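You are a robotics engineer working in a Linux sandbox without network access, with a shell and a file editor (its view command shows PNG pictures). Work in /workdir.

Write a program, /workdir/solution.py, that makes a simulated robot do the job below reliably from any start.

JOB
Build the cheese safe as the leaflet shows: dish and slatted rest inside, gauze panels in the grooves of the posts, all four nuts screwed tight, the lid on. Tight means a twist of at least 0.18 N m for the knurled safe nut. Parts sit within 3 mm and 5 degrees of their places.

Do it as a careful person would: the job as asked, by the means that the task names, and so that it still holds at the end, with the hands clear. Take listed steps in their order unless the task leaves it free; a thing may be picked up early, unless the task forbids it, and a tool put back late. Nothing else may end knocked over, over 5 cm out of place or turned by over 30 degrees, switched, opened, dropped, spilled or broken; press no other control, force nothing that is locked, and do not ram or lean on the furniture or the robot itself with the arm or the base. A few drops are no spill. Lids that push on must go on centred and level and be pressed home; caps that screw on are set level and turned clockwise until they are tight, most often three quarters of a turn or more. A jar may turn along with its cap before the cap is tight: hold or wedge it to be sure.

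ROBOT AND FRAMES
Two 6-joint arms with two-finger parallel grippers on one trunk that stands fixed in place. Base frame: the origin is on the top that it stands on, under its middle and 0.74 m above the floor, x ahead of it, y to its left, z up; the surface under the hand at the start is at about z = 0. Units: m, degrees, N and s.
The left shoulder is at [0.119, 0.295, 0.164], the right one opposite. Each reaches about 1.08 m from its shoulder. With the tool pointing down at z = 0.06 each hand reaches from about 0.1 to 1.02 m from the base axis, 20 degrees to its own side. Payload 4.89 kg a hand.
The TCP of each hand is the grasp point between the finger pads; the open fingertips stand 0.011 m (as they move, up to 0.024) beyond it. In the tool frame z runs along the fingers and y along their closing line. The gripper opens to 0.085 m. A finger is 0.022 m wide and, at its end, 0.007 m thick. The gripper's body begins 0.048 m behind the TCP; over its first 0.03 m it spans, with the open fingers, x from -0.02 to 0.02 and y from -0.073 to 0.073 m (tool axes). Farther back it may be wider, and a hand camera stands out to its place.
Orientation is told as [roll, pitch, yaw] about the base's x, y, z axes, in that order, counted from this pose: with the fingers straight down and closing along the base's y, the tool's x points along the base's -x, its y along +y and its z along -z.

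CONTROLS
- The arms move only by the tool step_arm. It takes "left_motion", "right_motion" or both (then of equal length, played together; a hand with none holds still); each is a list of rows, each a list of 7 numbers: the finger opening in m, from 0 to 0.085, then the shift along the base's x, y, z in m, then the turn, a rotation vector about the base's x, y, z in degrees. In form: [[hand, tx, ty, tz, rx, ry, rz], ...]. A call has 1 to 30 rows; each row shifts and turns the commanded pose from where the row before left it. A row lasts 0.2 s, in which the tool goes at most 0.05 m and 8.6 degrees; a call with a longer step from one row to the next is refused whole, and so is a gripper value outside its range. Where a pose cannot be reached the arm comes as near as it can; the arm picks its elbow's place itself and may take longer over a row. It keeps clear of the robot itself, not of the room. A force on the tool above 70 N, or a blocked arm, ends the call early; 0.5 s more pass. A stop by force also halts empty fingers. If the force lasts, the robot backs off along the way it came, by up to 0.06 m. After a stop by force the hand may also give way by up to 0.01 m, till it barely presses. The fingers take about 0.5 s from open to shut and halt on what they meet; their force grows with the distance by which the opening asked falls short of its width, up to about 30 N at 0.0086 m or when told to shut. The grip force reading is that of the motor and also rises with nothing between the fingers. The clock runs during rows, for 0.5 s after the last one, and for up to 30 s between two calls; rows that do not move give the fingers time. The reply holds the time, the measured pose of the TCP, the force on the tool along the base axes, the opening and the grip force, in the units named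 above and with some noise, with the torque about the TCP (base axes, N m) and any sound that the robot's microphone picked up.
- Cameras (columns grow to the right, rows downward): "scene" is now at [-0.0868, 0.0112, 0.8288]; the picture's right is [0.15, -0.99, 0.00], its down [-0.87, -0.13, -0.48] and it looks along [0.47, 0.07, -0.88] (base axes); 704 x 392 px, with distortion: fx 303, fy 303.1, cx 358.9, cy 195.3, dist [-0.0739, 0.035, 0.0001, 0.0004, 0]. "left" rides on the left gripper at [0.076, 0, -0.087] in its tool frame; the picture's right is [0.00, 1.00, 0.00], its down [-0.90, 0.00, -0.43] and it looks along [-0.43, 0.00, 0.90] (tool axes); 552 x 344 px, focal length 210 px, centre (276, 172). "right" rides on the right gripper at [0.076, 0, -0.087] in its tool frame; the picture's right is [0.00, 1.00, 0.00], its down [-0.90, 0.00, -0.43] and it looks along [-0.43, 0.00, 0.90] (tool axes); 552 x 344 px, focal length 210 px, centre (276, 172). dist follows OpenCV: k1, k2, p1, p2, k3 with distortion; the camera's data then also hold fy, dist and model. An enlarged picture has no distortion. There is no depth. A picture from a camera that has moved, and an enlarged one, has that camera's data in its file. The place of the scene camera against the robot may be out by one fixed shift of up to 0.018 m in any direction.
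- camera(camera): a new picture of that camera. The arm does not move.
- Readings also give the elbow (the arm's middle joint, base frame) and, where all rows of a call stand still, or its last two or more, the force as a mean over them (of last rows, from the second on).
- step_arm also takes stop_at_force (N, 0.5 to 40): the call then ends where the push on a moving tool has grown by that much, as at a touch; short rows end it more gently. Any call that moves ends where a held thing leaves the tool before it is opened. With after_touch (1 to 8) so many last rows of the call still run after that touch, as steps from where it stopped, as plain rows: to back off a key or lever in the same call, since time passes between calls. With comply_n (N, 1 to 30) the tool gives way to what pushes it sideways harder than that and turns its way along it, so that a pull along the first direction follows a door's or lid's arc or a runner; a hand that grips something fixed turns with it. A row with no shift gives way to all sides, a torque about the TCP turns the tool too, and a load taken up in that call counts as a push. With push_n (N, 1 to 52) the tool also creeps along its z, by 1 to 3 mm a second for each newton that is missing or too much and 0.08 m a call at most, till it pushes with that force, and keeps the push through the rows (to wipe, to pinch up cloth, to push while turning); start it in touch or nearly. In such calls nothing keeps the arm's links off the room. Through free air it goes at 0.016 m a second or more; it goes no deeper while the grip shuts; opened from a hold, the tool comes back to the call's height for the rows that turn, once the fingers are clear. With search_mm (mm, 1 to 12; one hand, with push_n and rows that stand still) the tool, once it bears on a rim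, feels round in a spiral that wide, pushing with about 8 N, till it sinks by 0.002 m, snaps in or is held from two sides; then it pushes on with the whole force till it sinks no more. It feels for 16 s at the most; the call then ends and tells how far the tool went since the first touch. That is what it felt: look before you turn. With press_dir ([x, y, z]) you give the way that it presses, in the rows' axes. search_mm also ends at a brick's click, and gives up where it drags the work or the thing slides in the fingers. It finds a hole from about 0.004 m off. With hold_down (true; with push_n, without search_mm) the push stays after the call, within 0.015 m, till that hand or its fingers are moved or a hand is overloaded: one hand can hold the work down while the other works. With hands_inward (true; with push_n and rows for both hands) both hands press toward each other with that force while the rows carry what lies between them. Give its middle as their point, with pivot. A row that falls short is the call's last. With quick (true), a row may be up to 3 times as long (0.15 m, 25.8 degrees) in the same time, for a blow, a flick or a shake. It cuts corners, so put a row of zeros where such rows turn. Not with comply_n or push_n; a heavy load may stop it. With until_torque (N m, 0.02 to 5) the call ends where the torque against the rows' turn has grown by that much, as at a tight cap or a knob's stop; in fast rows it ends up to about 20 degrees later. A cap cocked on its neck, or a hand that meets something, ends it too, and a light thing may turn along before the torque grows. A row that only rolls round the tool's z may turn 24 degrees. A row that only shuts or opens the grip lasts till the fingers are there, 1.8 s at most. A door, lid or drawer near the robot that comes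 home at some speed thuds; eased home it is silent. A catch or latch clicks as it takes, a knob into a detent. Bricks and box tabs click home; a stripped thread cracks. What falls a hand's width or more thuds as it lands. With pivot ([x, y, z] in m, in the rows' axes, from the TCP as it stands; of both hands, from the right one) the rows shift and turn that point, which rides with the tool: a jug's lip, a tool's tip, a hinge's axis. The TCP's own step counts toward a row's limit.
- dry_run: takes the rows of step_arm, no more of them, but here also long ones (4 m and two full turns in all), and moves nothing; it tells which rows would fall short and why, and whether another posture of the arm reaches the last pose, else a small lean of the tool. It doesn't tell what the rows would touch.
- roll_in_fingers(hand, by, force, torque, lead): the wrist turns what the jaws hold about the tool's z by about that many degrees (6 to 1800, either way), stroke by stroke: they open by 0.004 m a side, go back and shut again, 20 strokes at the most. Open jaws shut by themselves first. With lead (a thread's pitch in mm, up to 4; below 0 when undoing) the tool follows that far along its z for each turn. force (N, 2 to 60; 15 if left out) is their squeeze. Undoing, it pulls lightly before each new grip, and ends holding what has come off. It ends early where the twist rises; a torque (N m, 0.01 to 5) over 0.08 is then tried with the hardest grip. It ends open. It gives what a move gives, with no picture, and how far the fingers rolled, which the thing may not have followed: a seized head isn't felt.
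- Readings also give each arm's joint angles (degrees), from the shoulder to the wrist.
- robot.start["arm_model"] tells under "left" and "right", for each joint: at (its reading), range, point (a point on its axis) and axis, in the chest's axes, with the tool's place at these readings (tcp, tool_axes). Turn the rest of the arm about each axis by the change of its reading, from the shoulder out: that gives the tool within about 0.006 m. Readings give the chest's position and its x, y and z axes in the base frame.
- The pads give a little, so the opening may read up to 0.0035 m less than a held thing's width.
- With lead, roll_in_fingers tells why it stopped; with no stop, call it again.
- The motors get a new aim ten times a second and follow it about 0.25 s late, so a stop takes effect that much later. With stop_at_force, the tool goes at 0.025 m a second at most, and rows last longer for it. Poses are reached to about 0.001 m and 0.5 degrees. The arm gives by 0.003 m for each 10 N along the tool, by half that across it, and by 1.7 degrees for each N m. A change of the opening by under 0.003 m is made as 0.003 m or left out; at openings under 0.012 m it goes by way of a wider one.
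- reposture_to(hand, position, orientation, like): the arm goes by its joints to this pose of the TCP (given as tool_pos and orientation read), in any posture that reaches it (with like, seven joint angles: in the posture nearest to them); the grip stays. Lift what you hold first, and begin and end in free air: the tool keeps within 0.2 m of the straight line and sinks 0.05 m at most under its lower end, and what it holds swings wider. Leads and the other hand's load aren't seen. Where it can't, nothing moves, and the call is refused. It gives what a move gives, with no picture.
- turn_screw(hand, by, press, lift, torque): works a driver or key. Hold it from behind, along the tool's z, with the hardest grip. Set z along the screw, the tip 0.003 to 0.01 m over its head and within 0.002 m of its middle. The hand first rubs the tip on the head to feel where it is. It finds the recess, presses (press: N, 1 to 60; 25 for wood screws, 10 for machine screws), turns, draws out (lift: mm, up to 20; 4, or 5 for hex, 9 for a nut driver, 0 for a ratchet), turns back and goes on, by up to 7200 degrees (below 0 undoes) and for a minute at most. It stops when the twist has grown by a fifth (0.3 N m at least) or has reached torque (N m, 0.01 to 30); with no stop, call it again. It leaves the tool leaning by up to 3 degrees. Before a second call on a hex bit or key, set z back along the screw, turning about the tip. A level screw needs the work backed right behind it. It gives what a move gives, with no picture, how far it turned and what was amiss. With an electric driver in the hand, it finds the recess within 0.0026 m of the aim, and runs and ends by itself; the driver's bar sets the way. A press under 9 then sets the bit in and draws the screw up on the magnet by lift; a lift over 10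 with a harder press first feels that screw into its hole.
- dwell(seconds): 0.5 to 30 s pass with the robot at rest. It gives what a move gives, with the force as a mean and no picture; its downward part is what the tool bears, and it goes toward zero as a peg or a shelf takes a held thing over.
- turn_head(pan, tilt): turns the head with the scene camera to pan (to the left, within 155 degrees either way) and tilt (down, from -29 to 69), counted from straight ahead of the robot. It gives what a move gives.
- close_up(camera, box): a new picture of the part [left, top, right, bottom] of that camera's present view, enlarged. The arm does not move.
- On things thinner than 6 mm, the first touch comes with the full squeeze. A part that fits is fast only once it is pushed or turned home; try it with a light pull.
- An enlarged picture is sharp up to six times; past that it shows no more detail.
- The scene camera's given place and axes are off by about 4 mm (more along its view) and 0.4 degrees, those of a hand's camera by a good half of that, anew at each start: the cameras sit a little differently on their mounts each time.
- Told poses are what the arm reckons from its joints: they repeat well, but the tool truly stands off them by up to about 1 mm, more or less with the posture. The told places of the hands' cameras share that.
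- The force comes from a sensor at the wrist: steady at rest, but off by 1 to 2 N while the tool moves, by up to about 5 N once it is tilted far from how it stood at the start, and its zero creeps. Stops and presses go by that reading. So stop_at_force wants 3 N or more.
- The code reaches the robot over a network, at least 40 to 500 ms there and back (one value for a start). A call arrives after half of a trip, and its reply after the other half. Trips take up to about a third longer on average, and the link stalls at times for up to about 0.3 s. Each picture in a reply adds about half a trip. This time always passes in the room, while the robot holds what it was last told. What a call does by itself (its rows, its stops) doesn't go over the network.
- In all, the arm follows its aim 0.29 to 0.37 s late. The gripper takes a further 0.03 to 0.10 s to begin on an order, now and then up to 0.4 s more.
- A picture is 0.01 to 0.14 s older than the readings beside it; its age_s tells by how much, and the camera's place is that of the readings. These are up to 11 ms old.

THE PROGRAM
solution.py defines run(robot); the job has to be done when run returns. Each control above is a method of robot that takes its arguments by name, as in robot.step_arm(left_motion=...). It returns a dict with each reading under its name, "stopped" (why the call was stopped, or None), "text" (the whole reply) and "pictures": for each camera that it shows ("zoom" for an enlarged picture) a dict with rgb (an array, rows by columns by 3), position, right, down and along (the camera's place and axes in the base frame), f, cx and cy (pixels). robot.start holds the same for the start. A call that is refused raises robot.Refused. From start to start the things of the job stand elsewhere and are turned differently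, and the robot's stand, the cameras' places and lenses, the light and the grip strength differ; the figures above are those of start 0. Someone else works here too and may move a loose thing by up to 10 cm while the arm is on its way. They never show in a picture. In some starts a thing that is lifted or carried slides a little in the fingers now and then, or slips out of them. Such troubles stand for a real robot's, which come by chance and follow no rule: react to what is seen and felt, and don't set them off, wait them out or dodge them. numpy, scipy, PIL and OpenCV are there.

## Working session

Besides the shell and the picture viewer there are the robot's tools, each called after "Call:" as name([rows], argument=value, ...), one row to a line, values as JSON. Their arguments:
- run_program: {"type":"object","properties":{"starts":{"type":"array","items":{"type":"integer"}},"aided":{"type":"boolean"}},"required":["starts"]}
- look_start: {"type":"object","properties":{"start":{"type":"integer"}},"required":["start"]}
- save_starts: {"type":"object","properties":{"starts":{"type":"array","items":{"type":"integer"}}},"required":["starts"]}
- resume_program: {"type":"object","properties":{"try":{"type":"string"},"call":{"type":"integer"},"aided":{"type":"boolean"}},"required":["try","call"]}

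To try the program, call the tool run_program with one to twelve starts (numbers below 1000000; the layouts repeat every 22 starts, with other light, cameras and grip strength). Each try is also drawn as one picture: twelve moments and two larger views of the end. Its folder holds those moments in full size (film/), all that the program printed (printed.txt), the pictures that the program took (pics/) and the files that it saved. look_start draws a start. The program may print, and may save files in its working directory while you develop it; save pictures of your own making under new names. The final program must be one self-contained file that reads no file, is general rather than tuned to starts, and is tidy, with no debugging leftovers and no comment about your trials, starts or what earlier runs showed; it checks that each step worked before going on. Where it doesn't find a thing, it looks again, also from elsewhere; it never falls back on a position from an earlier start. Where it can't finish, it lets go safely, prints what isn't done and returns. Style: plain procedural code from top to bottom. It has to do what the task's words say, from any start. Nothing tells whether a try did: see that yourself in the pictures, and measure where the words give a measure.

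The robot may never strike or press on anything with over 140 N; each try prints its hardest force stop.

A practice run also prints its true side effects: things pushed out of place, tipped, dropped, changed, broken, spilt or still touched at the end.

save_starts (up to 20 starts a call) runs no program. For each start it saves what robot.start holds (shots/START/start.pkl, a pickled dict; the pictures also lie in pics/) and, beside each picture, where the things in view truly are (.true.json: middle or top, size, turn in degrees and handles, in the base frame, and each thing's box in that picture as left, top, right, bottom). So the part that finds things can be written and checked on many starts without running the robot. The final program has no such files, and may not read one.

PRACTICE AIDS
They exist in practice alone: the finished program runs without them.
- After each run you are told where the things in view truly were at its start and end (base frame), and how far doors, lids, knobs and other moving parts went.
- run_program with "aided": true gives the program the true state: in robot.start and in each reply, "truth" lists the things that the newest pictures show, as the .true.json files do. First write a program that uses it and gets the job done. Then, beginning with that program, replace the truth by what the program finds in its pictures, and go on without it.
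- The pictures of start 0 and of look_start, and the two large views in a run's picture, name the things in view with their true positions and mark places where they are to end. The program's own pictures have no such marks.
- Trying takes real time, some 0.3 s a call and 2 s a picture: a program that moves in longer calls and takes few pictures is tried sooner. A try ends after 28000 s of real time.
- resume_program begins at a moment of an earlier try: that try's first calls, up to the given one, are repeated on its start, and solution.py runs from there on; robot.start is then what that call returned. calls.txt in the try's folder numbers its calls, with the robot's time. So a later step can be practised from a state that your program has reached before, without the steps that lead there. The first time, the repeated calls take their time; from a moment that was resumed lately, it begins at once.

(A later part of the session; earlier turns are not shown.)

```bash
cd /workdir && cat src/d_see.py src/e_find.py
```

```text
# ---------------------------------------------------------------- pictures

CAMERA = pose((0.0755, 0, -0.0872), np.c_[(0, 1, 0), (-0.9026, 0, -0.4305), (-0.4305, 0, 0.9026)])
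FOCAL, COLUMNS, ROWS = 210.3, 552, 344

# Colours as log brightness, log red over green and log green over blue, counted from the table's: middle and spread.
COLOURS = {
    "wood": ((-0.60, 0.24, 0.26), (0.60, 0.08, 0.14)),
    "green": ((-0.50, -0.22, 0.13), (0.65, 0.08, 0.13)),
    "white": ((-0.15, -0.02, -0.06), (0.40, 0.07, 0.09)),
    "brass": ((-1.05, 0.24, 0.68), (0.80, 0.15, 0.19)),
    "blue": ((-1.00, -0.65, -0.60), (0.80, 0.35, 0.28)),
}


def as_picture(hand, shot):
    return {"hand": hand, "told": pose(shot["position"], np.c_[shot["right"], shot["down"], shot["along"]]),
            "f": shot["f"], "centre": np.array([shot["cx"], shot["cy"]]) - 0.5, "tool": tool(hand),
            "width": opening(hand), "log": np.log(shot["rgb"].astype(np.float32) + 8), "blurred": {}}


def picture(hand, points=None, most=5.0):
    """A new picture from a hand's camera, enlarged as far as it still shows these points."""
    if points is not None:
        local = apply(inverse(tool(hand) @ CAMERA @ now["mount"][hand]), points)
        size = np.array([COLUMNS, ROWS])
        uv = np.clip(FOCAL * local[:, :2] / np.maximum(local[:, 2:], 0.02) + size / 2, 0, size)
        half = size / 2 * max(((uv.max(0) - uv.min(0)) / size).max(), 1 / most)
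        if half[0] < 0.45 * COLUMNS:
            middle = np.clip((uv.max(0) + uv.min(0)) / 2, half, size - half)
            frame = [int(round(v)) for v in (*(middle - half), *(middle + half))]
            return as_picture(hand, now["robot"].close_up(camera=hand, box=frame)["pictures"]["zoom"])
    return as_picture(hand, now["robot"].camera(camera=hand)["pictures"][hand])


def bounds(kind, T, margin):
    """The corners of a box round a part."""
    solids = SHAPES[kind]["solids"]
    low, high = (solids[:, :3] - solids[:, 3:6]).min(0) - margin, (solids[:, :3] + solids[:, 3:6]).max(0) + margin
    return apply(T, np.stack(np.meshgrid(*np.c_[low, high]), -1).reshape(-1, 3))


def middle_of(kind, T):
    return bounds(kind, T, 0).mean(0)


def viewpoint(target, distance, yaw, lean, above=0.25):
    """The tool pose from which the camera has the target at this distance, clear of the fingers."""
    R = pointing(yaw, lean)
    return pose(target - R @ apply(CAMERA, distance * unit([0, -above, 1])), R)


def camera_of(pic):
    return pic["told"] @ now["mount"][pic["hand"]]


def project(pic, points):
    local = apply(inverse(camera_of(pic)), points)
    return pic["f"] * local[..., :2] / np.maximum(local[..., 2:], 1e-3) + pic["centre"]


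def on_plane(pic, uv, z):
    """The points at height z that these pixels show."""
    C = camera_of(pic)
    uv = (np.asarray(uv, float) - pic["centre"]) / pic["f"]
    rays = np.concatenate([uv, np.ones_like(uv[..., :1])], -1) @ C[:3, :3].T
    return C[:3, 3] + rays * ((z - C[2, 3]) / np.minimum(rays[..., 2:], -1e-3))


def in_frame(uv, margin=2):
    return (uv[..., 0] > margin) & (uv[..., 0] < COLUMNS - 1 - margin) & (uv[..., 1] > margin) & (uv[..., 1] < ROWS - 1 - margin)


def sample(image, uv):
    return cv2.remap(image, uv.astype(np.float32), None, cv2.INTER_LINEAR, borderMode=cv2.BORDER_REPLICATE)


def blurred(pic, sigma):
    if sigma not in pic["blurred"]:
        pic["blurred"][sigma] = cv2.GaussianBlur(pic["log"], (0, 0), sigma)
    return pic["blurred"][sigma]


def finger_solids(pic):
    """Boxes round the fingers and the gripper's body, as they stood for this picture."""
    w, tip = pic["width"] / 2, tip_reach(pic["width"])
    rows = [box(0, 0, 0.022, 0.042, -0.11, -0.047)]
    for s in (-1, 1):
        rows += [box(0, s * (w + 0.0035), 0.012, 0.0043, tip - 0.04, tip + 0.001),
                 box(0, s * (w + 0.0065), 0.0095, 0.0075, tip - 0.04, tip - 0.004),
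                 box(0, s * (w + 0.015), 0.017, 0.018, tip - 0.062, tip - 0.036),
                 box(0, s * (w / 2 + 0.036), 0.021, w / 2 + 0.03, -0.1, tip - 0.052)]
    return placed(np.array(rows), pic["tool"])


def hidden(eye, points, solids):
    """Which of these points the solids hide from the eye."""
    axes, middle, half, is_round = solids
    if not len(middle):
        return np.zeros(len(points), bool)
    half = (half - 0.0006)[:, None]
    origin = (eye - middle)[:, None] @ axes
    ray = (points - eye)[None] @ axes + 1e-12
    near, far = np.minimum((-half - origin) / ray, (half - origin) / ray), np.maximum((-half - origin) / ray, (half - origin) / ray)
    a, b = (ray[..., :2] ** 2).sum(2), (ray[..., :2] * origin[..., :2]).sum(2)
    root = b * b - a * ((origin[..., :2] ** 2).sum(2) - half[..., 0] ** 2)
    near[is_round, :, 0] = np.where(root > 0, (-b - np.sqrt(np.abs(root))) / a, 9)[is_round]
    far[is_round, :, 0] = ((-b + np.sqrt(np.abs(root))) / a)[is_round]
    near, far = near.max(2), far.min(2)
    return ((near < far) & (near < 1) & (far > 0)).any(0)


def obstacles(ignore):
    """The solids that may hide something."""
    return solids_of([name for name in things if name not in ignore and len(SHAPES[things[name]["kind"]]["points"])])


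def in_sight(kind, T, pic, others, points):
    """Which points of a part are in the picture and not hidden by the part itself, the fingers or the others."""
    seen = in_frame(project(pic, points), 4)
    for solids in (placed(SHAPES[kind]["solids"], T), finger_solids(pic), others):
        seen[seen] = ~hidden(camera_of(pic)[:3, 3], points[seen], solids)
    return seen


# ---------------------------------------------------------------- fitting a part's edges

def edges_in_view(kind, T, pic, others, keep=None):
    """The edge points of a part that this picture can show, and for each the direction across its edge."""
    model, eye = SHAPES[kind], camera_of(pic)[:3, 3]
    points, tangents = [model["points"]], [model["tangents"]]
    for x, y, radius, z0, z1 in model["barrels"]:
        to_eye = (apply(inverse(T), eye) - (x, y, 0)) * (1, 1, 0)
        lean = radius / max(np.linalg.norm(to_eye), radius * 1.01)
        heights = np.linspace(z0, z1, int(np.clip((z1 - z0) / 0.002, 3, 12)))
        for s in (-1, 1):
            rim = (x, y, 0) + radius * (lean * unit(to_eye) + s * np.sqrt(1 - lean ** 2) * np.cross(Z, unit(to_eye)))
            points.append(rim + heights[:, None] * Z)
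            tangents.append(np.tile(Z, (len(heights), 1)))
    points, tangents = np.vstack(points), np.vstack(tangents)
    if keep is not None:
        points, tangents = points[keep(points)], tangents[keep(points)]
    points, tangents = apply(T, points), tangents @ T[:3, :3].T
    across = np.cross(unit(points - eye), tangents)
    seen = in_sight(kind, T, pic, others, points) & (np.linalg.norm(across, axis=1) > 0.12)
    return points[seen], unit(across[seen])


def edge_profiles(pic, points, across, reach):
    """How strong an edge the picture shows at each offset from each point; also the offsets and a pixel's size."""
    eye = camera_of(pic)
    pixel = np.median((points - eye[:3, 3]) @ eye[:3, 2]) / pic["f"]
    sigma = 0.8 if reach < 14 * pixel else 1.6
    step = max(0.6 * sigma * pixel, reach / 45)
    count = int(np.ceil(max(reach, 3 * pixel) / step)) + 2
    offsets = np.arange(-count, count + 1) * step
    along = np.cross(across, unit(points - eye[:3, 3]))
    line_points = points[:, None] + offsets[None, :, None] * across[:, None]
    colour = sum(sample(blurred(pic, sigma), project(pic, line_points + k * pixel * along[:, None])) for k in (-1.5, 0, 1.5)) / 3
    slope = np.gradient(colour, axis=1) * (sigma + 0.8) * pixel / step
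    brightness = slope.mean(2, keepdims=True)
    strength = np.sqrt(brightness[..., 0] ** 2 + 2 * ((slope - brightness) ** 2).sum(2))
    return strength * in_frame(project(pic, line_points)), offsets, pixel


def edge_peaks(strength, offsets, count=4):
    """The clearest few edges on each profile: their offsets, and weights from 0 to 1."""
    before, here, after = strength[:, :-2], strength[:, 1:-1], strength[:, 2:]
    floor = np.percentile(strength, 30, axis=1)[:, None]
    height = np.where((here > before) & (here >= after), np.maximum(here - floor, 0), 0)
    where = offsets[1:-1] + 0.5 * (offsets[1] - offsets[0]) * (before - after) / np.minimum(before + after - 2 * here, -1e-9)
    best = np.argsort(-height, axis=1)[:, :count]
    height, where = np.take_along_axis(height, best, 1), np.take_along_axis(where, best, 1)
    return np.where(height > 0, where, 1.0), height ** 2 / (height ** 2 + 0.04 ** 2) * np.sqrt(height / (height[:, :1] + 1e-9))


def nudged(T, step, pivot):
    """The pose after a small shift and turn (radians) about the pivot."""
    R = Rotation.from_rotvec(step[3:6]).as_matrix()
    return pose(pivot + step[:3] + R @ (T[:3, 3] - pivot), R @ T[:3, :3])


def fit(kind, T, pics, slack, about=None, axes=None, ignore=(), keep=None, calibrate=False):
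    """Fits a part's edges to the pictures. Returns its pose and the share of its edges that were found.

    slack says how far the first guess may be off: three shifts and three turns, along the given axes and about the
    given point. With calibrate, the camera's seat on its hand is fitted too.
    """
    others = obstacles(ignore)
    pivot = middle_of(kind, T) if about is None else np.array(about)
    spread = np.kron(np.eye(2), np.eye(3) if axes is None else axes) * np.r_[slack[:3], np.radians(slack[3:])]
    spread = np.block([[spread, np.zeros((6, 6))],
                       [np.zeros((6, 6)), np.diag([0.003] * 3 + [0.006] * 3) * (1 if calibrate else 1e-4)]])
    hand, total, share = pics[0]["hand"], np.zeros(12), 0.0
    chance = np.random.default_rng(0)
    for stage, reach in enumerate((None, 0.005, 0.0025, 0.0015, 0.0015)):
        views = []
        for pic in pics:
            points, across = edges_in_view(kind, T, pic, others, keep)
            if len(points) >= 8:
                C = camera_of(pic)
                effect = np.c_[across, np.cross(points - pivot, across), -across @ C[:3, :3],
                               -np.cross(points - C[:3, 3], across) @ C[:3, :3]] @ spread
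                views.append((pic, points, across, effect))
        if not views:
            return T, 0.0
        effect = np.vstack([view[3] for view in views])
        if stage == 0:
            reach = min(2.2 * np.percentile(np.linalg.norm(effect, axis=1), 90), 0.02)
            step = best_guess(views, reach, chance) if reach > 0.003 else np.zeros(12)
        else:
            profiles = [edge_profiles(pic, points, across, reach) for pic, points, across, _ in views]
            peaks = [edge_peaks(strength, offsets) for strength, offsets, _ in profiles]
            where, weight = np.vstack([p[0] for p in peaks]), np.vstack([p[1] for p in peaks])
            pixel = np.concatenate([np.full(len(p[0]), p[2]) for p in profiles])
            tolerance = np.hypot(reach / 5, 0.6 * pixel)[:, None]
            step = np.zeros(12)
            for _ in range(6):
                match = weight * np.exp(-0.5 * ((where - (effect @ step)[:, None]) / tolerance) ** 2)
                belief = match / (match.sum(1, keepdims=True) + 0.15) / (3 * tolerance) ** 2
                step = np.linalg.solve(effect.T @ (belief.sum(1)[:, None] * effect) + np.eye(12),
                                       effect.T @ (belief * where).sum(1) - total)
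            share = found_share(match.max(1), effect[:, :6])
        total += step
        T = nudged(T, spread[:6, :6] @ step[:6], pivot)
        pivot = pivot + spread[:3, :6] @ step[:6]
        if calibrate:
            now["mount"][hand] = now["mount"][hand] @ nudged(np.eye(4), spread[6:, 6:] @ step[6:], np.zeros(3))
    return T, share


def found_share(found, effect):
    """The share of the edges that were found, marked down where those that fix one direction are missing."""
    floor = 4e-6 * np.eye(6)
    weakest = np.linalg.eigvals(np.linalg.solve(effect.T @ effect + floor, effect.T @ (found[:, None] * effect) + found.mean() * floor))
    now["weak"] = "%.2f %.2f %d" % (found.mean(), weakest.real.min(), len(found))  # dev
    return np.sqrt(found.mean() * max(weakest.real.min(), 0))


def best_guess(views, reach, chance):
    """Of many small changes of a pose, the one that lays most edge points on edges of the pictures."""
    tables = []
    for pic, points, across, effect in views:
        pick = slice(None, None, 1 + len(points) * len(views) // 260)
        strength, offsets, _ = edge_profiles(pic, points[pick], across[pick], reach)
        strength = np.maximum(strength - np.percentile(strength, 40, axis=1)[:, None], 0)
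        tables.append((strength ** 2 / (strength ** 2 + 0.05 ** 2), offsets, effect[pick]))
    guesses = np.zeros((1, 12))
    for scatter, blur in ((1.0, 0.0012), (0.35, 0.0007), (0.12, 0.0004), (0.05, 0.0003)):
        guesses = np.vstack([guesses, guesses[chance.integers(len(guesses), size=2500)] + scatter * chance.normal(size=(2500, 12))])
        score, count = 0.0, 0
        for table, offsets, effect in tables:
            step = offsets[1] - offsets[0]
            table = cv2.GaussianBlur(table.astype(np.float32), (0, 1), blur / step)
            index = np.clip(np.round((guesses @ effect.T - offsets[0]) / step).astype(int), 0, len(offsets) - 1)
            score, count = score + table[np.arange(len(table)), index].sum(1), count + len(table)
        guesses = guesses[np.argsort(-(score / count - 0.003 * (guesses ** 2).sum(1)))[:25]]
    return guesses[0]


# ---------------------------------------------------------------- finding a part on the table

def tints(pic):
    """The picture's colours, counted from the table's."""
    if "tints" not in pic:
        log = blurred(pic, 0.8)
        tint = np.dstack([log.mean(2), log[..., 0] - log[..., 1], log[..., 1] - log[..., 2]])
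        if pic["f"] < 1.05 * FOCAL:
            places = on_plane(pic, np.dstack(np.meshgrid(np.arange(0, COLUMNS, 4), np.arange(0, ROWS, 4))), 0)
            near = tint[::4, ::4][(np.abs(places[..., 0] - 0.33) < 0.33) & (np.abs(places[..., 1] - 0.05) < 0.65)]
            warm = near[(near[:, 1] > 0.02) & (near[:, 2] > 0.04) & (near[:, 2] < 0.45)]
            if len(warm) > 800:
                now["table", pic["hand"]] = np.median(warm[warm[:, 0] > np.percentile(warm[:, 0], 55)], axis=0)
        pic["tints"] = tint - np.float32(now.get(("table", pic["hand"]), (5.0, 0.17, 0.22)))
    return pic["tints"]


def likeness(pic, colour):
    middle, spread = COLOURS[colour]
    return np.exp(-0.5 * (((tints(pic) - middle) / spread) ** 2).sum(2)).astype(np.float32)


def ground_grid(pic, area, z, cell):
    """Points of a level grid over the area, where they lie in the picture, and which of them it shows."""
    xs, ys = np.arange(area[0], area[1], cell), np.arange(area[2], area[3], cell)
    points = np.dstack([*np.meshgrid(xs, ys, indexing="ij"), np.full((len(xs), len(ys)), z)])
    uv = project(pic, points)
    if "open" not in pic:
        coarse = np.dstack(np.meshgrid(np.arange(2, COLUMNS, 4), np.arange(2, ROWS, 4)))
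        rays = np.dstack([(coarse - pic["centre"]) / pic["f"], np.ones(coarse.shape[:2])])
        C = camera_of(pic)
        covered = hidden(C[:3, 3], apply(C, 0.2 * rays.reshape(-1, 3)), finger_solids(pic)).reshape(coarse.shape[:2])
        pic["open"] = cv2.resize(np.float32(~covered), (COLUMNS, ROWS))
    return points, uv, in_frame(uv) & (sample(pic["open"], uv) > 0.9)


def search(kind, pic, area, resting, yaws, count=3):
    """The likeliest poses of a part that rests in the area (x from, x to, y from, y to), from one picture."""
    model = SHAPES[kind]
    points, tangents = apply(resting, model["points"]), model["tangents"] @ resting[:3, :3].T
    face = apply(resting, model["faces"])
    top = face[:, 2].max()
    face = face[face[:, 2] > top - 0.001][:40]
    level = np.flatnonzero((np.abs(tangents[:, 2]) < 0.3) & (np.abs(points[:, 2] - top) < 0.002))
    pick = level[np.linspace(0, len(level) - 1, min(len(level), 90)).astype(int)]
    points, tangents = points[pick], tangents[pick]
    radius = np.hypot(points[:, 0], points[:, 1]).max()
    cell = np.clip(radius / 45, 0.001, 0.003)
    pad = int(radius / cell) + 3
    grid, uv, shown = ground_grid(pic, np.array(area) + np.array([-1, 1, -1, 1]) * pad * cell, top, cell)
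    flat = cv2.GaussianBlur(sample(blurred(pic, 0.8), uv), (0, 0), 0.7)
    gx, gy = np.gradient(flat, axis=(0, 1))
    slopes = [np.linalg.norm(gx * np.cos(a) + gy * np.sin(a), axis=2) for a in np.radians(np.arange(12) * 15)]
    edges = []
    for k in range(12):
        strength = np.maximum(slopes[k] - slopes[k - 6], 0) * shown
        edges.append(cv2.GaussianBlur(np.float32(strength / (strength + 0.05)), (0, 0), 0.9))
    paint = np.float32(sample(likeness(pic, model["colour"]), uv) * shown)
    size = np.array(shown.shape) - 2 * pad

    def gathered(maps, offsets):
        return sum(m[pad + i:pad + i + size[0], pad + j:pad + j + size[1]] for m, (i, j) in zip(maps, offsets)) / len(offsets)

    best, best_yaw = np.zeros(size, np.float32), np.zeros(size)
    for yaw in yaws:
        R = turn(yaw * Z)
        sector = np.round((np.degrees(np.arctan2(tangents[:, 1], tangents[:, 0])) + yaw + 90) / 15).astype(int) % 12
        score = gathered([edges[k] for k in sector], np.round((points @ R.T)[:, :2] / cell).astype(int))
        score = score * (0.1 + gathered([paint] * len(face), np.round((face @ R.T)[:, :2] / cell).astype(int)))
        best_yaw[score > best] = yaw
        best = np.maximum(best, score)
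    found = []
    for _ in range(count):
        i, j = np.unravel_index(best.argmax(), best.shape)
        found.append(pose(grid[pad + i, pad + j] * (1, 1, 0), yaw=best_yaw[i, j]) @ resting)
        cv2.circle(best, (int(j), int(i)), int(0.015 / cell), 0, -1)
    return found


def colour_share(kind, T, pic, ignore=()):
    """How much of the part's faces has its colour in the picture."""
    points = apply(T, SHAPES[kind]["faces"])
    points = points[in_sight(kind, T, pic, obstacles(ignore), points)]
    if len(points) < 5:
        return 0.0
    return np.mean(sample(likeness(pic, SHAPES[kind]["colour"]), project(pic, points)[None]) > 0.08)

# ---------------------------------------------------------------- looking

TABLE = (0.0, 0.75, -0.6, 0.72)
GOOD = 0.36

# For each kind: the height that it usually stands at, how far it may then lean, and the turns that look different.
STANDS = {
    "safe": (0.0, 0.15, range(0, 180, 3)), "dish": (0.004, 10.0, [0]), "rest": (0.004, 4.0, range(0, 180, 4)),
    "post": (TRAY_TOP, 1.0, range(0, 360, 10)), "long": (TRAY_TOP, 1.0, range(0, 180, 3)),
    "short": (TRAY_TOP, 1.0, range(0, 180, 3)), "frame": (0.018, 0.5, range(0, 180, 3)),
    "lid": (TRAY_TOP, 1.0, range(0, 180, 3)), "nut": (0.004, 6.0, [0]), "rack": (0.0, 0.15, range(0, 360, 3)),
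}


def angle_between(a, b):
    return np.degrees(np.arccos(np.clip(unit(a) @ unit(b), -1, 1)))


def view_is_free(hand, T, target, ignore):
    eye = (T @ CAMERA)[:3, 3]
    arms = [p for p in (posture(hand, T), posture(OTHER[hand], tool(OTHER[hand]))) if p]
    spheres = np.vstack([np.vstack(arm_spheres(p)) for p in arms] + [moved(tool(OTHER[hand]), hand_spheres(OPEN))])
    others = solids_of([name for name in things if name not in ignore])
    return sphere_gap(beads(target, eye, 0.01, 12)[:-3], spheres) > 0 and not hidden(eye, target[None], others)[0]


def look_at(hand, target, distance, earlier=(), ignore=()):
    """Brings a hand's camera to where it has a free view of the target, from another side than in the earlier pictures."""
    roll, options = posture(hand, tool(hand))["roll"], []
    for lean in (10, -12, 34, 52):
        for yaw in range(-180, 180, 20):
            T = viewpoint(target, distance, yaw, lean)
            p, ray = posture(hand, T), (T @ CAMERA)[:3, 3] - target
            if p and all(angle_between(ray, camera_of(pic)[:3, 3] - target) > 21 for pic in earlier):
                options.append((abs(p["roll"] - roll) / 120 + abs(p["roll"]) / 300 + abs(lean - 10) / 40, T))
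    for _, T in sorted(options, key=lambda option: option[0]):
        if clearance(hand, [T]) > 0.015 and view_is_free(hand, T, target, ignore):
            way = route(hand, T)
            if way:
                travel(hand, T, way)
                return True
    return False


def fits(kind, T, pics, slack, ignore=(), **options):
    """The part's pose in the pictures and how sure that is, which is less where the colour is not the part's."""
    T, share = fit(kind, T, pics, slack, ignore=ignore, **options)
    colour = max(colour_share(kind, T, pic, ignore) for pic in pics)
    log("   fit", kind, show(T), "share %.2f" % share, now.get("weak"), "colour %.2f" % colour, "zoom %.1f" % (pics[-1]["f"] / FOCAL))
    return T, share * min(0.6 + 0.7 * colour, 1.0)


def slack_of(kind, shift):
    lean = STANDS[kind][1]
    spin = 0.001 if len(STANDS[kind][2]) == 1 else min(np.degrees(shift / np.abs(SHAPES[kind]["points"][:, 0]).max()), 6)
    return shift, shift, min(shift, 0.0006 + 0.0006 * lean), lean, 0.1 if kind in PANELS else lean, spin


def measure(hand, name, shift=0.002, earlier=()):
    """Fits a thing in a close picture near its known pose. Returns the picture, or None when the thing is not there."""
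    kind, T = things[name]["kind"], things[name]["pose"]
    pic = picture(hand, bounds(kind, T, 0.004 + 2 * shift))
    T, share = fits(kind, T, [*earlier, pic], slack_of(kind, shift), [name], axes=T[:3, :3])
    if share < GOOD:
        return None
    things[name]["pose"] = T
    return pic


def spot(hand, name, kind, pic, area):
    """Searches an area of a picture for a thing and checks the best matches in close pictures."""
    height, _, yaws = STANDS[kind]
    template = "base" if kind == "safe" else kind
    matches = [fits(kind, T, [pic], slack_of(kind, 0.003), [name]) for T in search(template, pic, area, pose(height * Z), yaws)]
    for T, share in sorted(matches, key=lambda match: -match[1]):
        taken = any(things[other]["kind"] == kind and apart(things[other]["pose"], T)[0] < 0.015 for other in things if other != name)
        if share > 0.7 * GOOD and not taken:
            T, share = fits(kind, T, [picture(hand, bounds(kind, T, 0.012))], slack_of(kind, 0.003), [name])
            if share > GOOD + 0.05:
                note(name, kind, T)
                return True
    return False


def area_round(place, radius):
    return (max(place[0] - radius, TABLE[0]), min(place[0] + radius, TABLE[1]),
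            max(place[1] - radius, TABLE[2]), min(place[1] + radius, TABLE[3]))


def corners_of(area, margin=0.0):
    return np.array([(x, y, z) for x in (area[0] - margin, area[1] + margin) for y in (area[2] - margin, area[3] + margin)
                     for z in (0, 0.1)])


def locate(hand, name, kind, place):
    """Looks for a thing round a place, from several sides and ever more widely."""
    things.pop(name, None)
    earlier = []
    for radius, distance in ((0.13, 0.32), (0.13, 0.32), (0.3, 0.44), (0.3, 0.44)):
        if look_at(hand, np.array([place[0], place[1], 0.02]), distance, earlier):
            area = area_round(place, radius)
            earlier.append(picture(hand, corners_of(area, 0.03)))
            if spot(hand, name, kind, earlier[-1], area):
                return
    raise Trouble("the %s was not found" % name)


def lookout(hand, target):
    """A high tool pose from which the camera sees the target, with the arm's first joint as it stands."""
    wrist = now["foot"][hand] + turn(posture(hand, tool(hand))["pan"] * Z) @ (0.38, -SIDE[hand] * OFFSET, 0.63)
    R = DOWN
    for _ in range(4):
        eye = wrist + R @ (CAMERA[:3, 3] + WRIST * Z)
        R = swing(DOWN @ CAMERA[:3, :3] @ unit([0, -0.25, 1]), unit(target - eye)) @ DOWN
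    return pose(wrist + WRIST * R[:, 2], R)


def survey(hand, wanted, area):
    """Looks over an area from above, without swinging the shoulder across things that are not yet known."""
    middle = np.array([area[0] + area[1], area[2] + area[3], 0.06]) / 2
    for offset in ((0, 0, 0), (-0.12, 0, 0), (0.12, 0, 0), (0, 0.15, 0), (0, -0.15, 0)):
        send(hand, arc(hand, tool(hand), lookout(hand, middle + offset)) or [])
        pic = picture(hand)
        for name in wanted:
            if name not in things:
                spot(hand, name, name, pic, area)
        if all(name in things for name in wanted):
            return pic
    raise Trouble("the %s was not found" % " and the ".join(name for name in wanted if name not in things))


def note_cloth(pic):
    """Notes a heap of blue cloth as a hill of cylinders, so that the arms keep off it."""
    cell = 0.004
    grid, uv, shown = ground_grid(pic, TABLE[:2] + (TABLE[2] - 0.15, 0.0), 0.02, cell)
    mask = np.uint8((sample(likeness(pic, "blue"), uv) > 0.15) & shown)
    count, labels, sizes, _ = cv2.connectedComponentsWithStats(cv2.morphologyEx(mask, cv2.MORPH_CLOSE, np.ones((5, 5))))
    heaps = [k for k in range(1, count) if sizes[k, 4] * cell ** 2 > 0.008]
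    if not heaps:
        return
    rim = max(cv2.findContours(np.uint8(labels == max(heaps, key=lambda k: sizes[k, 4])), cv2.RETR_EXTERNAL, cv2.CHAIN_APPROX_NONE)[0], key=len)
    depth = cv2.distanceTransform(cv2.drawContours(0 * mask, [rim], 0, 1, -1), cv2.DIST_L2, 5) * cell
    solids = []
    for inset, height in ((0.004, 0.03), (0.025, 0.065), (0.045, 0.10), (0.06, 0.13)):
        left = depth - inset
        for _ in range(6 if inset < 0.01 else 2):
            i, j = np.unravel_index(left.argmax(), left.shape)
            if left[i, j] > 0.004:
                solids.append(cylinder(*grid[i, j, :2], left[i, j], 0, height))
                left = cv2.circle(left, (int(j), int(i)), int(left[i, j] / cell), 0, -1)
    SHAPES["cloth"] = shape(solids)
    note("cloth", "cloth", np.eye(4))


def brass_spots(pic, area):
    """The middles of the nut-sized brass patches that a picture shows in the area."""
    cell = 0.0015
    grid, uv, shown = ground_grid(pic, area, 0.013, cell)
    brass = np.float32((sample(likeness(pic, "brass") - likeness(pic, "wood"), uv) > 0.1) & shown)
    disc = cv2.getStructuringElement(cv2.MORPH_ELLIPSE, (17, 17))
    filled, spots = cv2.filter2D(brass, -1, disc / disc.sum()), []
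    while filled.max() > 0.35 and len(spots) < 8:
        i, j = np.unravel_index(filled.argmax(), filled.shape)
        near = np.linalg.norm(grid - grid[i, j], axis=2) < 0.018
        spots.append(grid[near & (brass > 0)].mean(0))
        filled[np.linalg.norm(grid - spots[-1], axis=2) < 0.023] = 0
    return spots


def calibrate(hand):
    """Finds how the camera sits on its hand, from views of the base with the hand rolled, and from a touch on it."""
    above, pics = things["safe"]["pose"][:3, 3] + 0.25 * Z, []
    pan = posture(hand, pose(above, DOWN))["pan"]
    for roll in (-120, 120, 0):
        T = pose(above, pointing(pan + roll))
        way = route(hand, T)
        if way:
            travel(hand, T, way)
            pics.append(measure(hand, "safe", 0.003))
    if len(pics) < 2 or None in pics:
        raise Trouble("the %s camera has no good view of the base" % hand)
    base, _ = fits("safe", things["safe"]["pose"], pics, (0.003, 0.003, 0.002, 0.1, 0.1, 1.0), ["safe"], calibrate=True)
    things["safe"]["pose"] = base
    touches = [base @ pose((0.042 * side, 0, BASE_TOP + tip_reach(0)), pointing(yaw)) for side in (1, -1) for yaw in (90, -90)]
    touch = max(touches, key=lambda T: min(clearance(hand, [raised(T, h) for h in (0.01, 0.08, 0.15)], 0.0), 0.012) - apart(T, tool(hand))[1] / 1e5)
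    set_grip(hand, 0.0)
    travel(hand, raised(touch, 0.012))
    if creep(hand, raised(touch, -0.008)):
        raise Trouble("the %s hand did not feel the base" % hand)
    error = tool(hand)[2, 3] - touch[2, 3]
    send(hand, line(tool(hand), raised(touch, 0.15), 0.03), still=0)
    if abs(error) > 0.007:
        raise Trouble("the %s hand felt the base at a wrong height" % hand)
    things["safe"]["pose"] = raised(base, error)
    now["mount"][hand] = inverse(CAMERA) @ pose(-error * Z) @ CAMERA @ now["mount"][hand]
    log("mount", hand, show(now["mount"][hand]), len(pics), "touch error %.1f" % (error * 1e3), show(things["safe"]["pose"]))
```

```bash
cd /workdir && cat src/f_hand.py src/g_steps.py
```

```text
# ---------------------------------------------------------------- choosing a grasp

ANY_WAY, STEEPEST = range(0, 360, 20), 72
LEANS = [sign * lean for lean in (15, 28, 40, 52, 65, 80, 95, 110, 125, 140, 155, 170) for sign in (-1, 1)]

# For each kind: points between the pads, how far the fingertips go beyond them, the part's width there,
# the opening for the approach, and the hand's possible turns about the part.
GRIPS = {
    "dish": ([(0, 0, 0.0145)], 0.006, 0.042, 0.058, ANY_WAY),
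    "rest": ([(0, 0, 0.040)], 0.007, 0.018, 0.026, (0, 180)),
    "post": ([(0, 0, 0.102)], 0.010, 0.024, 0.040, (0, 90, 180, 270)),
    "long": ([(0, 0, 0.101)], 0.009, 0.006, 0.022, (0, 180)),
    "short": ([(0, 0, 0.101)], 0.009, 0.006, 0.022, (0, 180)),
    "frame": ([(0, 0.0625, 0.006), (0, -0.0625, 0.006)], 0.008, 0.035, 0.043, (0, 180)),
    "lid": ([(0, 0, 0.036)], 0.010, 0.026, 0.044, (0, 90, 180, 270)),
    "nut": ([(0, 0, 0.0105)], 0.0075, 0.0265, 0.038, ANY_WAY),
}

# The parts that are the same when they are turned over, and that turn.
OVERTURNS = {"post": pose(POST_H * Z, turn(180 * unit(X + Y))), "long": pose(PANEL_H * Z, turn(180 * X)),
             "short": pose(PANEL_H * Z, turn(180 * X))}


def grasp_pose(kind, point, yaw, lean, back=0.0):
    """The tool's pose in the part's axes."""
    _, beyond, width, _, _ = GRIPS[kind]
    R = pointing(yaw, lean)
    beyond -= back + 0.008 * min(abs(np.sin(np.radians(lean))), 0.6)
    return pose(turn(yaw * Z) @ point - (tip_reach(width) - beyond) * R[:, 2], R)


def backed_off(T, by):
    """A tool pose farther up, in a direction that keeps the fingers on either side of what is between them."""
    return shifted(T, by * unit(Z - T[2, 1] * T[:3, 1]))


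def awkwardness(hand, T):
    """The cost of a tool pose: nothing for fingers down with the last joint in its middle, without end when out of reach."""
    lean = angle_between(T[:3, 2], -Z)
    p = lean < STEEPEST and posture(hand, T)
    return lean / 50 + abs(p["roll"]) / 400 if p and abs(p["roll"]) < ROLL_LIMIT - 8 else np.inf


def cramp(hand, T, width, rise, ignore):
    """The cost of little room round the hand at a pose and on its way up from there; without end where it would touch."""
    room = clearance(hand, [T], width, ignore, load=False) + 0.01
    if room > 0.0105:
        room = min(room, clearance(hand, [backed_off(T, h) for h in (0.02, rise / 2, rise)], width, ignore, load=False) + 0.004)
    return max(0.02 - room, 0) * 60 if room > 0.0105 else np.inf


def best_place(hand, kind, grasp, places, rise):
    """Of a part's possible places, the number of the one that the hand reaches best with this grasp, and its cost."""
    best = (np.inf, None)
    for cost, k in sorted((awkwardness(hand, place @ grasp), k) for k, place in enumerate(places)):
        if cost < best[0]:
            best = min(best, (cost + cramp(hand, places[k] @ grasp, GRIPS[kind][2] + 0.009, rise, []), k), key=lambda b: b[0])
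    return best


def can_reach(hand, T):
    """Whether the hand has a clear way to a grasp, and the robot itself takes that way."""
    way = route(hand, backed_off(T, 0.04))
    if way is None:
        return False
    way = way[::-1][::len(way) // 24 + 1][::-1] + [backed_off(T, 0.02), backed_off(T, -0.002)]
    return "fall short" not in now["robot"].dry_run(**{hand + "_motion": rows_for(hand, way)})["text"]


def plan_grasp(hand, name, places, rise, leans=LEANS):
    """The best grasp with which the hand can both take the part where it is and set it in one of these places, or None."""
    kind = things[name]["kind"]
    points, _, _, wide, yaws = GRIPS[kind]
    parts = [things[name]["pose"]] + ([things[name]["pose"] @ OVERTURNS[kind]] if kind in OVERTURNS else [])
    body, queue = placed(SHAPES[kind]["solids"], np.eye(4)), []
    for part, point, yaw, lean, back in itertools.product(parts, points, yaws, [0] + list(leans), (0, 0.0025, 0.005)):
        grasp = grasp_pose(kind, point, yaw, lean, back)
        blind = kind == "long" and lean > -15
        to_take = awkwardness(hand, part @ grasp) + 150 * back + lean / 500 + 1.5 * blind
        to_set = min(angle_between(place[:3, :3] @ grasp[:3, 2], -Z) for place in places[:4]) if to_take < np.inf else 90
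        if to_set < STEEPEST:
            heapq.heappush(queue, (to_take + to_set / 50, len(queue), to_take, grasp, part))
    while queue and queue[0][0] < np.inf:
        cost, number, to_take, grasp, part = heapq.heappop(queue)
        if to_take is None:
            log("plan", name, "cost %.2f" % cost, show(grasp @ pose(R=DOWN)))
            if can_reach(hand, part @ grasp):
                things[name]["pose"] = part
                return grasp
        elif solid_gap(moved(grasp, hand_spheres(wide)), body) > 0.0005:
            cost = to_take + cramp(hand, part @ grasp, wide, 0.06, [name])
            if cost < np.inf:
                heapq.heappush(queue, (cost + best_place(hand, kind, grasp, places, rise)[0], number, None, grasp, part))
    return None


# ---------------------------------------------------------------- taking and setting down

def measure_held(hand):
    """Finds how the part sits between the fingers: about as it was taken, or, where it has slid, anew."""
    held = now["held"][hand]
    name = held["name"]
    kind = things[name]["kind"]
    pic = picture(hand, bounds(kind, things[name]["pose"], 0.008))
    T, sag, spin = tool(hand), 1.2 if kind in ("frame", "lid") else 0.3, 1.5 if kind == "lid" else 0.3
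    sink = 0.0003 if kind in PANELS else 0.004
    options = {"axes": T[:3, :3], "about": apply(T, (0, 0, 0.012))}
    part, share = fits(kind, T @ held["taken"], [pic], (0.0006, 0.0004, 0.0003, sag, sag, spin), [name], **options)
    slid, slid_share = fits(kind, T @ held["taken"], [pic], (0.003, 0.0004, sink, sag, 4.0, spin), [name], **options)
    log("held", name, show(inverse(T) @ part @ inverse(held["taken"])), "%.2f" % share, "wide", show(inverse(T) @ slid @ inverse(held["taken"])), "%.2f" % slid_share, "SLID" * int(slid_share > share + 0.1))
    if slid_share > share + 0.1:
        part, share, held["taken"] = slid, slid_share, inverse(T) @ slid
    if share > 0.8 * GOOD:
        held["pose"], things[name]["pose"] = inverse(T) @ part, part


def pick(hand, name, grasp):
    """Takes a part with this grasp, after a last look from just above it."""
    _, _, width, wide, _ = GRIPS[things[name]["kind"]]
    set_grip(hand, wide)
    first = things[name]["pose"]
    travel(hand, backed_off(first @ grasp, 0.04))
    seen = measure(hand, name, 0.003)
    if seen and apart(first, things[name]["pose"])[0] > 0.0015:
        send(hand, line(tool(hand), backed_off(things[name]["pose"] @ grasp, 0.04)))
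        seen = measure(hand, name, 0.0015)
    if not seen:
        raise Trouble("the %s is not where it was" % name)
    part = things[name]["pose"]
    send(hand, line(tool(hand), backed_off(part @ grasp, 0.036)), still=1)
    if not creep(hand, part @ grasp, 0.003, 5.0):
        send(hand, [backed_off(tool(hand), 0.0012)])
    arrived = apart(tool(hand), part @ grasp)[0] < 0.0045
    log("at grasp", name, arrived, show(inverse(part @ grasp) @ tool(hand)), state(hand))
    if arrived:
        set_grip(hand, 0.0)
        log("closed", state(hand))
    if not arrived or abs(opening(hand) + 0.0008 - width) > 0.0028:
        set_grip(hand, wide)
        send(hand, line(tool(hand), backed_off(part @ grasp, 0.04), 0.01))
        raise Trouble("the fingers did not get hold of the %s" % name)
    between = inverse(tool(hand)) @ part
    between[1, 3] -= apply(between, grasp[:3, 3])[1]
    now["held"][hand] = {"name": name, "pose": between, "taken": between, "width": width}
    creep(hand, raised(tool(hand), 0.035), 0.005, 15.0)
    measure_held(hand)


def let_go(hand, rise=0.04):
    """Opens the fingers a little and draws them off upward."""
    now["held"][hand] = None
    set_grip(hand, opening(hand) + 0.009)
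    send(hand, line(tool(hand), backed_off(tool(hand), rise), 0.012))


# ---------------------------------------------------------------- setting a part into the safe

def aim(hand, place, height):
    """The tool pose that has the held part at this height over its place in the safe."""
    return raised(things["safe"]["pose"] @ place, height) @ inverse(now["held"][hand]["pose"])


def miss(hand, place):
    """Where the held part stands against its place, in the place's axes."""
    return inverse(things["safe"]["pose"] @ place) @ things[now["held"][hand]["name"]]["pose"]


def line_up(hand, place, height):
    """Holds the part over its place, measuring both the part and the safe."""
    travel(hand, aim(hand, place, height + 0.012))
    measure_held(hand)
    if measure(hand, "safe", 0.002) is None:
        raise Trouble("the safe is not where it was")
    send(hand, line(tool(hand), aim(hand, place, height)))
    measure_held(hand)
    measure(hand, "safe", 0.001)
    log("lined up", show(miss(hand, place)), "safe", show(things["safe"]["pose"]))


def sink(hand, place, height):
    """Lowers the held part through free air or along its guides, going on past a light rub."""
    for limit in (8.0, 10.0, 12.0):
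        if creep(hand, aim(hand, place, height), 0.005, limit) or miss(hand, place)[2, 3] < height + 0.003:
            return True
    return False


def wiggle(hand, place, radius):
    """Presses lightly and feels round in a spiral."""
    pressed, turns = aim(hand, place, miss(hand, place)[2, 3] - 0.0022), np.arange(28) * np.pi / 5
    send(hand, [shifted(pressed, radius * min(a / 8, 1) * np.array([np.cos(a), np.sin(a), 0])) for a in turns] + [pressed], still=1)


def enter(hand, place, entry):
    """Lowers the held part past the height where it meets a rim; where it lands on the rim, it feels round for the way in."""
    below = max(entry - 0.007, -0.002)
    for radius in (0.0018, 0.0024, 0.003, 0.004, None):
        through = creep(hand, aim(hand, place, below), 0.0015)
        log("entry %.0f radius" % (entry * 1e3), radius, through, show(miss(hand, place)), state(hand))
        if through or miss(hand, place)[2, 3] < entry - min(0.0032, 0.55 * entry):
            return True
        if radius is None:
            return False
        if radius > 0.002:
            send(hand, [aim(hand, place, entry + 0.004)])
            measure_held(hand)
            creep(hand, aim(hand, place, below), 0.0015)
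        wiggle(hand, place, radius)


def level_on_posts(hand, place, entry):
    """Stands a panel on the tops of its two posts, beside the grooves: that levels it in the fingers and tells its height."""
    held, beside = now["held"][hand], place @ pose(0.0075 * Y)
    send(hand, line(tool(hand), aim(hand, beside, entry + 0.012), 0.005), still=0)
    if creep(hand, aim(hand, beside, entry - 0.008), 0.002, 7.0):
        return False
    off = miss(hand, beside)
    log("levelled", show(off), state(hand))
    grip = apply(inverse(held["pose"]), (0, 0, 0.012))
    level = pose(yaw=yaw_of(off), R=turn(np.degrees(np.arctan2(off[2, 1], off[2, 2])) * X) @ turn(yaw_of(off) * Z))
    level[:3, 3] = apply(off, grip) - level[:3, :3] @ grip
    level[2, 3] = entry
    held["pose"] = held["taken"] = inverse(tool(hand)) @ things["safe"]["pose"] @ beside @ level
    send(hand, line(tool(hand), aim(hand, beside, entry + 0.009), 0.005) + [aim(hand, place, entry + 0.009)])
    measure_held(hand)
    measure(hand, "safe", 0.001)
    return True


def enter_grooves(hand, place, entry):
    """Sets a panel's one corner in its groove, draws that post outward with it, and swings the other corner down.

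    It feels from side to side as it goes.
    """
    held = now["held"][hand]
    end = np.sign(apply(inverse(held["pose"]), CAMERA[:3, 3])[0])
    corner = end * SHAPES[things[held["name"]]["kind"]]["solids"][0, 3] * X
    tilt = np.degrees(0.005 / abs(corner[0]))

    def held_at(inset, depth, slope, sway):
        part = pose(corner + (-end * inset, sway, entry - depth), turn(end * slope * Y)) @ pose(-corner)
        return things["safe"]["pose"] @ place @ part @ inverse(held["pose"])

    sways = 0.0018 * np.sin(np.arange(1, 25) * np.pi / 4)
    first = [held_at(0.0022, depth, tilt, sway) for depth, sway in zip(np.linspace(-0.002, 0.005, 16), sways)]
    over = [held_at(inset, 0.005, tilt, 0) for inset in (0.001, 0, -0.0008, -0.0012)]
    second = [held_at(-0.0012, 0.005 + 0.002 * t, tilt * (1 - t), sway) for t, sway in zip(np.linspace(0.2, 1, 24), sways)]
    send(hand, line(tool(hand), held_at(0.0022, -0.003, tilt, 0), 0.005), still=1)
    ok = send(hand, first + over, still=0, stop_at_force=10.0)
    log("corner", ok, show(miss(hand, place)), state(hand))
    ok = ok and send(hand, second, still=0, stop_at_force=10.0)
    log("swung", ok, show(miss(hand, place)), state(hand))
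    ok = ok and creep(hand, aim(hand, place, entry - 0.02), 0.002, 6.0)
    log("in grooves", ok, show(miss(hand, place)), state(hand))
    return ok


def lower(hand, place, entries):
    """Lowers the held part into its place, slowly at the heights where it enters something."""
    is_panel = things[now["held"][hand]["name"]]["kind"] in PANELS
    for entry in entries:
        if is_panel and not (level_on_posts(hand, place, entry) and enter_grooves(hand, place, entry)):
            return False
        if not is_panel and not (sink(hand, place, entry + 0.003) and enter(hand, place, entry)):
            return False
    if miss(hand, place)[2, 3] > 0.006 and not sink(hand, place, 0.004):
        return False
    touched = not creep(hand, aim(hand, place, -0.006))
    log("seated", touched, show(miss(hand, place)), state(hand))
    return miss(hand, place)[2, 3] < 0.003


def sits_in(hand, name, place):
    """Whether a picture shows the part within a small distance of its place."""
    kind = things[name]["kind"]
    measure(hand, "safe", 0.0015)
    there = things["safe"]["pose"] @ place
    pic = picture(hand, bounds(kind, there, 0.008))
    lean, spin = 0.25 if kind in ("post", *PANELS) else 1.0, 0.001 if len(STANDS[kind][2]) == 1 else 1.0
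    T, share = fits(kind, there, [pic], (0.001, 0.001, 0.0015, lean, lean, spin), [name], axes=there[:3, :3])
    things[name]["pose"] = T
    log("placed", name, show(inverse(there) @ T), "%.2f" % share)
    return share > 0.8 * GOOD and np.linalg.norm(middle_of(kind, T) - middle_of(kind, there)) < 0.003 and apart(T, there)[1] < 5


def build_in(name, place):
    """Makes a part that sits in its place a piece of the safe's shape."""
    now["built"][name] = (things.pop(name)["kind"], place)
    SHAPES["safe"] = merged([("base", np.eye(4)), *now["built"].values()])

# ---------------------------------------------------------------- getting ready

def look_round():
    """Finds the base and both trays, and notes what the arms must keep off."""
    for hand in HANDS:
        send(hand, line(tool(hand), raised(tool(hand), 0.39 - tool(hand)[2, 3])), still=0)
    pic = survey("right", ("safe", "frame", "lid"), (0.08, 0.5, -0.45, 0.25))
    tray = things["frame"]["pose"][:3, 3] * (1, 1, 0) - 0.056 * X
    note("tray", "tray", pose(tray))
    note("leaflet", "leaflet", pose(tray + (0.16, -0.075, 0)))
    note("furniture", "beyond", pose(tray + (0.335, 0.335, 0)))
    note_cloth(pic)
    for k, place in enumerate(brass_spots(pic, area_round(tray, 0.33))):
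        note("brass %d" % k, "nut", pose(place * (1, 1, 0)))
    pic = survey("left", ("rack",), (0.15, 0.55, 0.15, 0.6))
    rack = things.pop("rack")["pose"]
    note("rack", "tray", rack)
    for k, (kind, T) in enumerate(RACK):
        note("%s %d" % (kind, k), kind, rack @ T)
    for name in ("rest", "dish"):
        spot("left", name, name, pic, area_round(rack[:3, 3] + 0.1 * X, 0.35))


def park(hand):
    """Takes an arm out of the other's way, as far to its own side as its shoulder may swing."""
    middle = (things["rack"]["pose"][1, 3] + things["tray"]["pose"][1, 3]) / 2
    for aside in (0.4, 0.35, 0.3, 0.25, 0.2, 0.15):
        goal = pose((0.5, middle + SIDE[hand] * aside, 0.37), DOWN)
        way = clearance(hand, [goal]) > 0.015 and route(hand, goal)
        if way:
            return travel(hand, goal, way)


def sliding_way(grasp, goal):
    """The clearest way along which the right hand can slide the base to the goal, and how much room it has."""
    start, best = things["safe"]["pose"], (-1.0, None)
    now["held"]["right"] = {"name": "safe", "pose": inverse(grasp), "width": 0.043}
    for share, turned in ((0.5, 0.5), (0.7, 0.0), (0.25, 0.0), (0.25, 1.0), (0.0, 0.0)):
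        place = start[:3, 3] + (goal - start)[:3, 3] * (share, 1, 0)
        between = pose(place, turn(turned * wrap(yaw_of(goal) - yaw_of(start)) * Z) @ start[:3, :3])
        way = line(start @ grasp, between @ grasp, 0.012, 4.0) + line(between @ grasp, goal @ grasp, 0.012, 4.0)
        rooms = np.minimum([clearance("right", [T], 0.044, ["table"]) for T in [start @ grasp] + way], 0.015)
        best = max(best, (rooms.min() - min(rooms[0], 0) + 0.1 * rooms.mean(), way), key=lambda b: b[0])
    now["held"]["right"] = None
    return best


def draw_base_out():
    """Slides the base to the free ground between the trays, where both arms reach all of it."""
    middle = (things["rack"]["pose"][:3, 3] + things["tray"]["pose"][:3, 3]) / 2
    for _ in range(4):
        base = things["safe"]["pose"]
        goal = pose((0.41, middle[1], base[2, 3]), yaw=90 + 180 * np.round((yaw_of(base) - 90) / 180))
        if apart(base, goal)[0] < 0.03 and apart(base, goal)[1] < 15:
            return
        options = []
        for side in (1, -1):
            for yaw in (90, -90):
                grasp = pose((side * 0.0412, 0, 0.038), pointing(yaw))
                if cramp("right", base @ grasp, 0.044, 0.15, ["safe"]) < 0.5:
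                    options.append((sliding_way(grasp, goal)[0] - abs(posture("right", base @ grasp)["roll"]) / 1e5, grasp))
        room, grasp = max(options, key=lambda option: option[0], default=(-1, None))
        log("drag room", room)
        if room < -0.004:
            raise Trouble("there is no room to slide the base out")
        set_grip("right", 0.047)
        travel("right", raised(base @ grasp, 0.15))
        if measure("right", "safe", 0.002):
            base = things["safe"]["pose"]
            send("right", line(tool("right"), raised(base @ grasp, 0.14)), still=0)
            if creep("right", raised(base @ grasp, 0.01), 0.005, 6.0):
                creep("right", raised(base @ grasp, -0.004))
                log("in slot", show(inverse(base) @ tool("right")), state("right"))
                if tool("right")[2, 3] < base[2, 3] + 0.04:
                    send("right", [raised(tool("right"), 0.001)])
                    set_grip("right", 0.0)
                    grasp = inverse(base) @ tool("right")
                    if opening("right") > 0.038:
                        send("right", sliding_way(grasp, goal)[1] or [])
                        things["safe"]["pose"] = tool("right") @ inverse(grasp)
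                    set_grip("right", 0.046)
            send("right", line(tool("right"), raised(tool("right"), 0.19 - tool("right")[2, 3]), 0.02))
        if not measure("right", "safe", 0.003):
            locate("right", "safe", "safe", things["safe"]["pose"][:3, 3])
    raise Trouble("the base could not be slid out")


def get_ready():
    look_round()
    park("left")
    calibrate("right")
    draw_base_out()
    park("right")
    calibrate("left")


# ---------------------------------------------------------------- the steps of the leaflet

# For each kind, in the leaflet's order: the hand that sets it in, its places in the safe, its turns that are all
# the same there, and the heights over its place at which it enters something.
STEPS = {
    "dish": ("left", [pose(SEAT * Z)], ANY_WAY, [0.005]),
    "rest": ("left", [pose(SEAT * Z)], (0, 180), [0.005]),
    "post": ("left", [pose((x, y, SEAT), yaw=yaw) for (x, y), yaw in zip(CORNERS, (180, 270, 0, 90))], (0,), [0.144, 0.121, 0.005]),
    "long": ("left", [pose((0, y, BASE_TOP)) for y in (-0.062, 0.062)], (0, 180), [0.111]),
    "short": ("left", [pose((x, 0, BASE_TOP), yaw=90) for x in (-0.095, 0.095)], (0, 180), [0.111]),
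    "frame": ("right", [pose(0.131 * Z)], (0, 180), [0.028, 0.004]),
    "nut": ("right", [pose((x, y, 0.143)) for x, y in CORNERS], ANY_WAY, [0.016]),
    "lid": ("right", [pose(0.134 * Z)], (0, 180), [0.009]),
}


def free_places(kind):
    _, places, turns, _ = STEPS[kind]
    return [place @ pose(yaw=yaw) for place in places for yaw in turns
            if all(other != kind or apart(place, taken)[0] > 0.01 for other, taken in now["built"].values())]


def set_in(hand, name):
    """Takes a part from where it lies and sets it into a free place of the safe."""
    kind = things[name]["kind"]
    places, entries = free_places(kind), STEPS[kind][3]
    there = [things["safe"]["pose"] @ place for place in places]
    grasp = plan_grasp(hand, name, there, entries[0] + 0.03)
    if grasp is None:
        raise Trouble("the hand cannot take the %s" % name)
    now["home"] = things[name]["pose"]
    pick(hand, name, grasp)
    place = places[best_place(hand, kind, grasp, there, entries[0] + 0.03)[1]]
    for _ in range(3):
        line_up(hand, place, entries[0] + 0.014)
        checkpoint(name + " lined up", place=place)
        if lower(hand, place, entries):
            let_go(hand)
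            if not sits_in(hand, name, place):
                log("NOT SEEN IN PLACE", name)
            return build_in(name, place)
        creep(hand, aim(hand, place, entries[0] + 0.02), 0.005, 20.0)
    raise Trouble("the %s did not go in" % name)


def install(hand, name, kind):
    if name not in things:
        locate(hand, name, kind, things["rack"]["pose"][:3, 3] + 0.23 * X)
    for _ in range(4):
        try:
            set_in(hand, name)
            checkpoint(name + " done")
            return
        except Trouble as trouble:
            log("TROUBLE", trouble)
            if now["held"][hand] or "cannot take" in str(trouble):
                raise
            last, things[name]["pose"] = things[name]["pose"], now["home"]
            if not measure(hand, name, 0.003):
                checkpoint("lost " + name, last=last)
                locate(hand, name, kind, last[:3, 3])
    raise Trouble("the %s could not be set in" % name)
```

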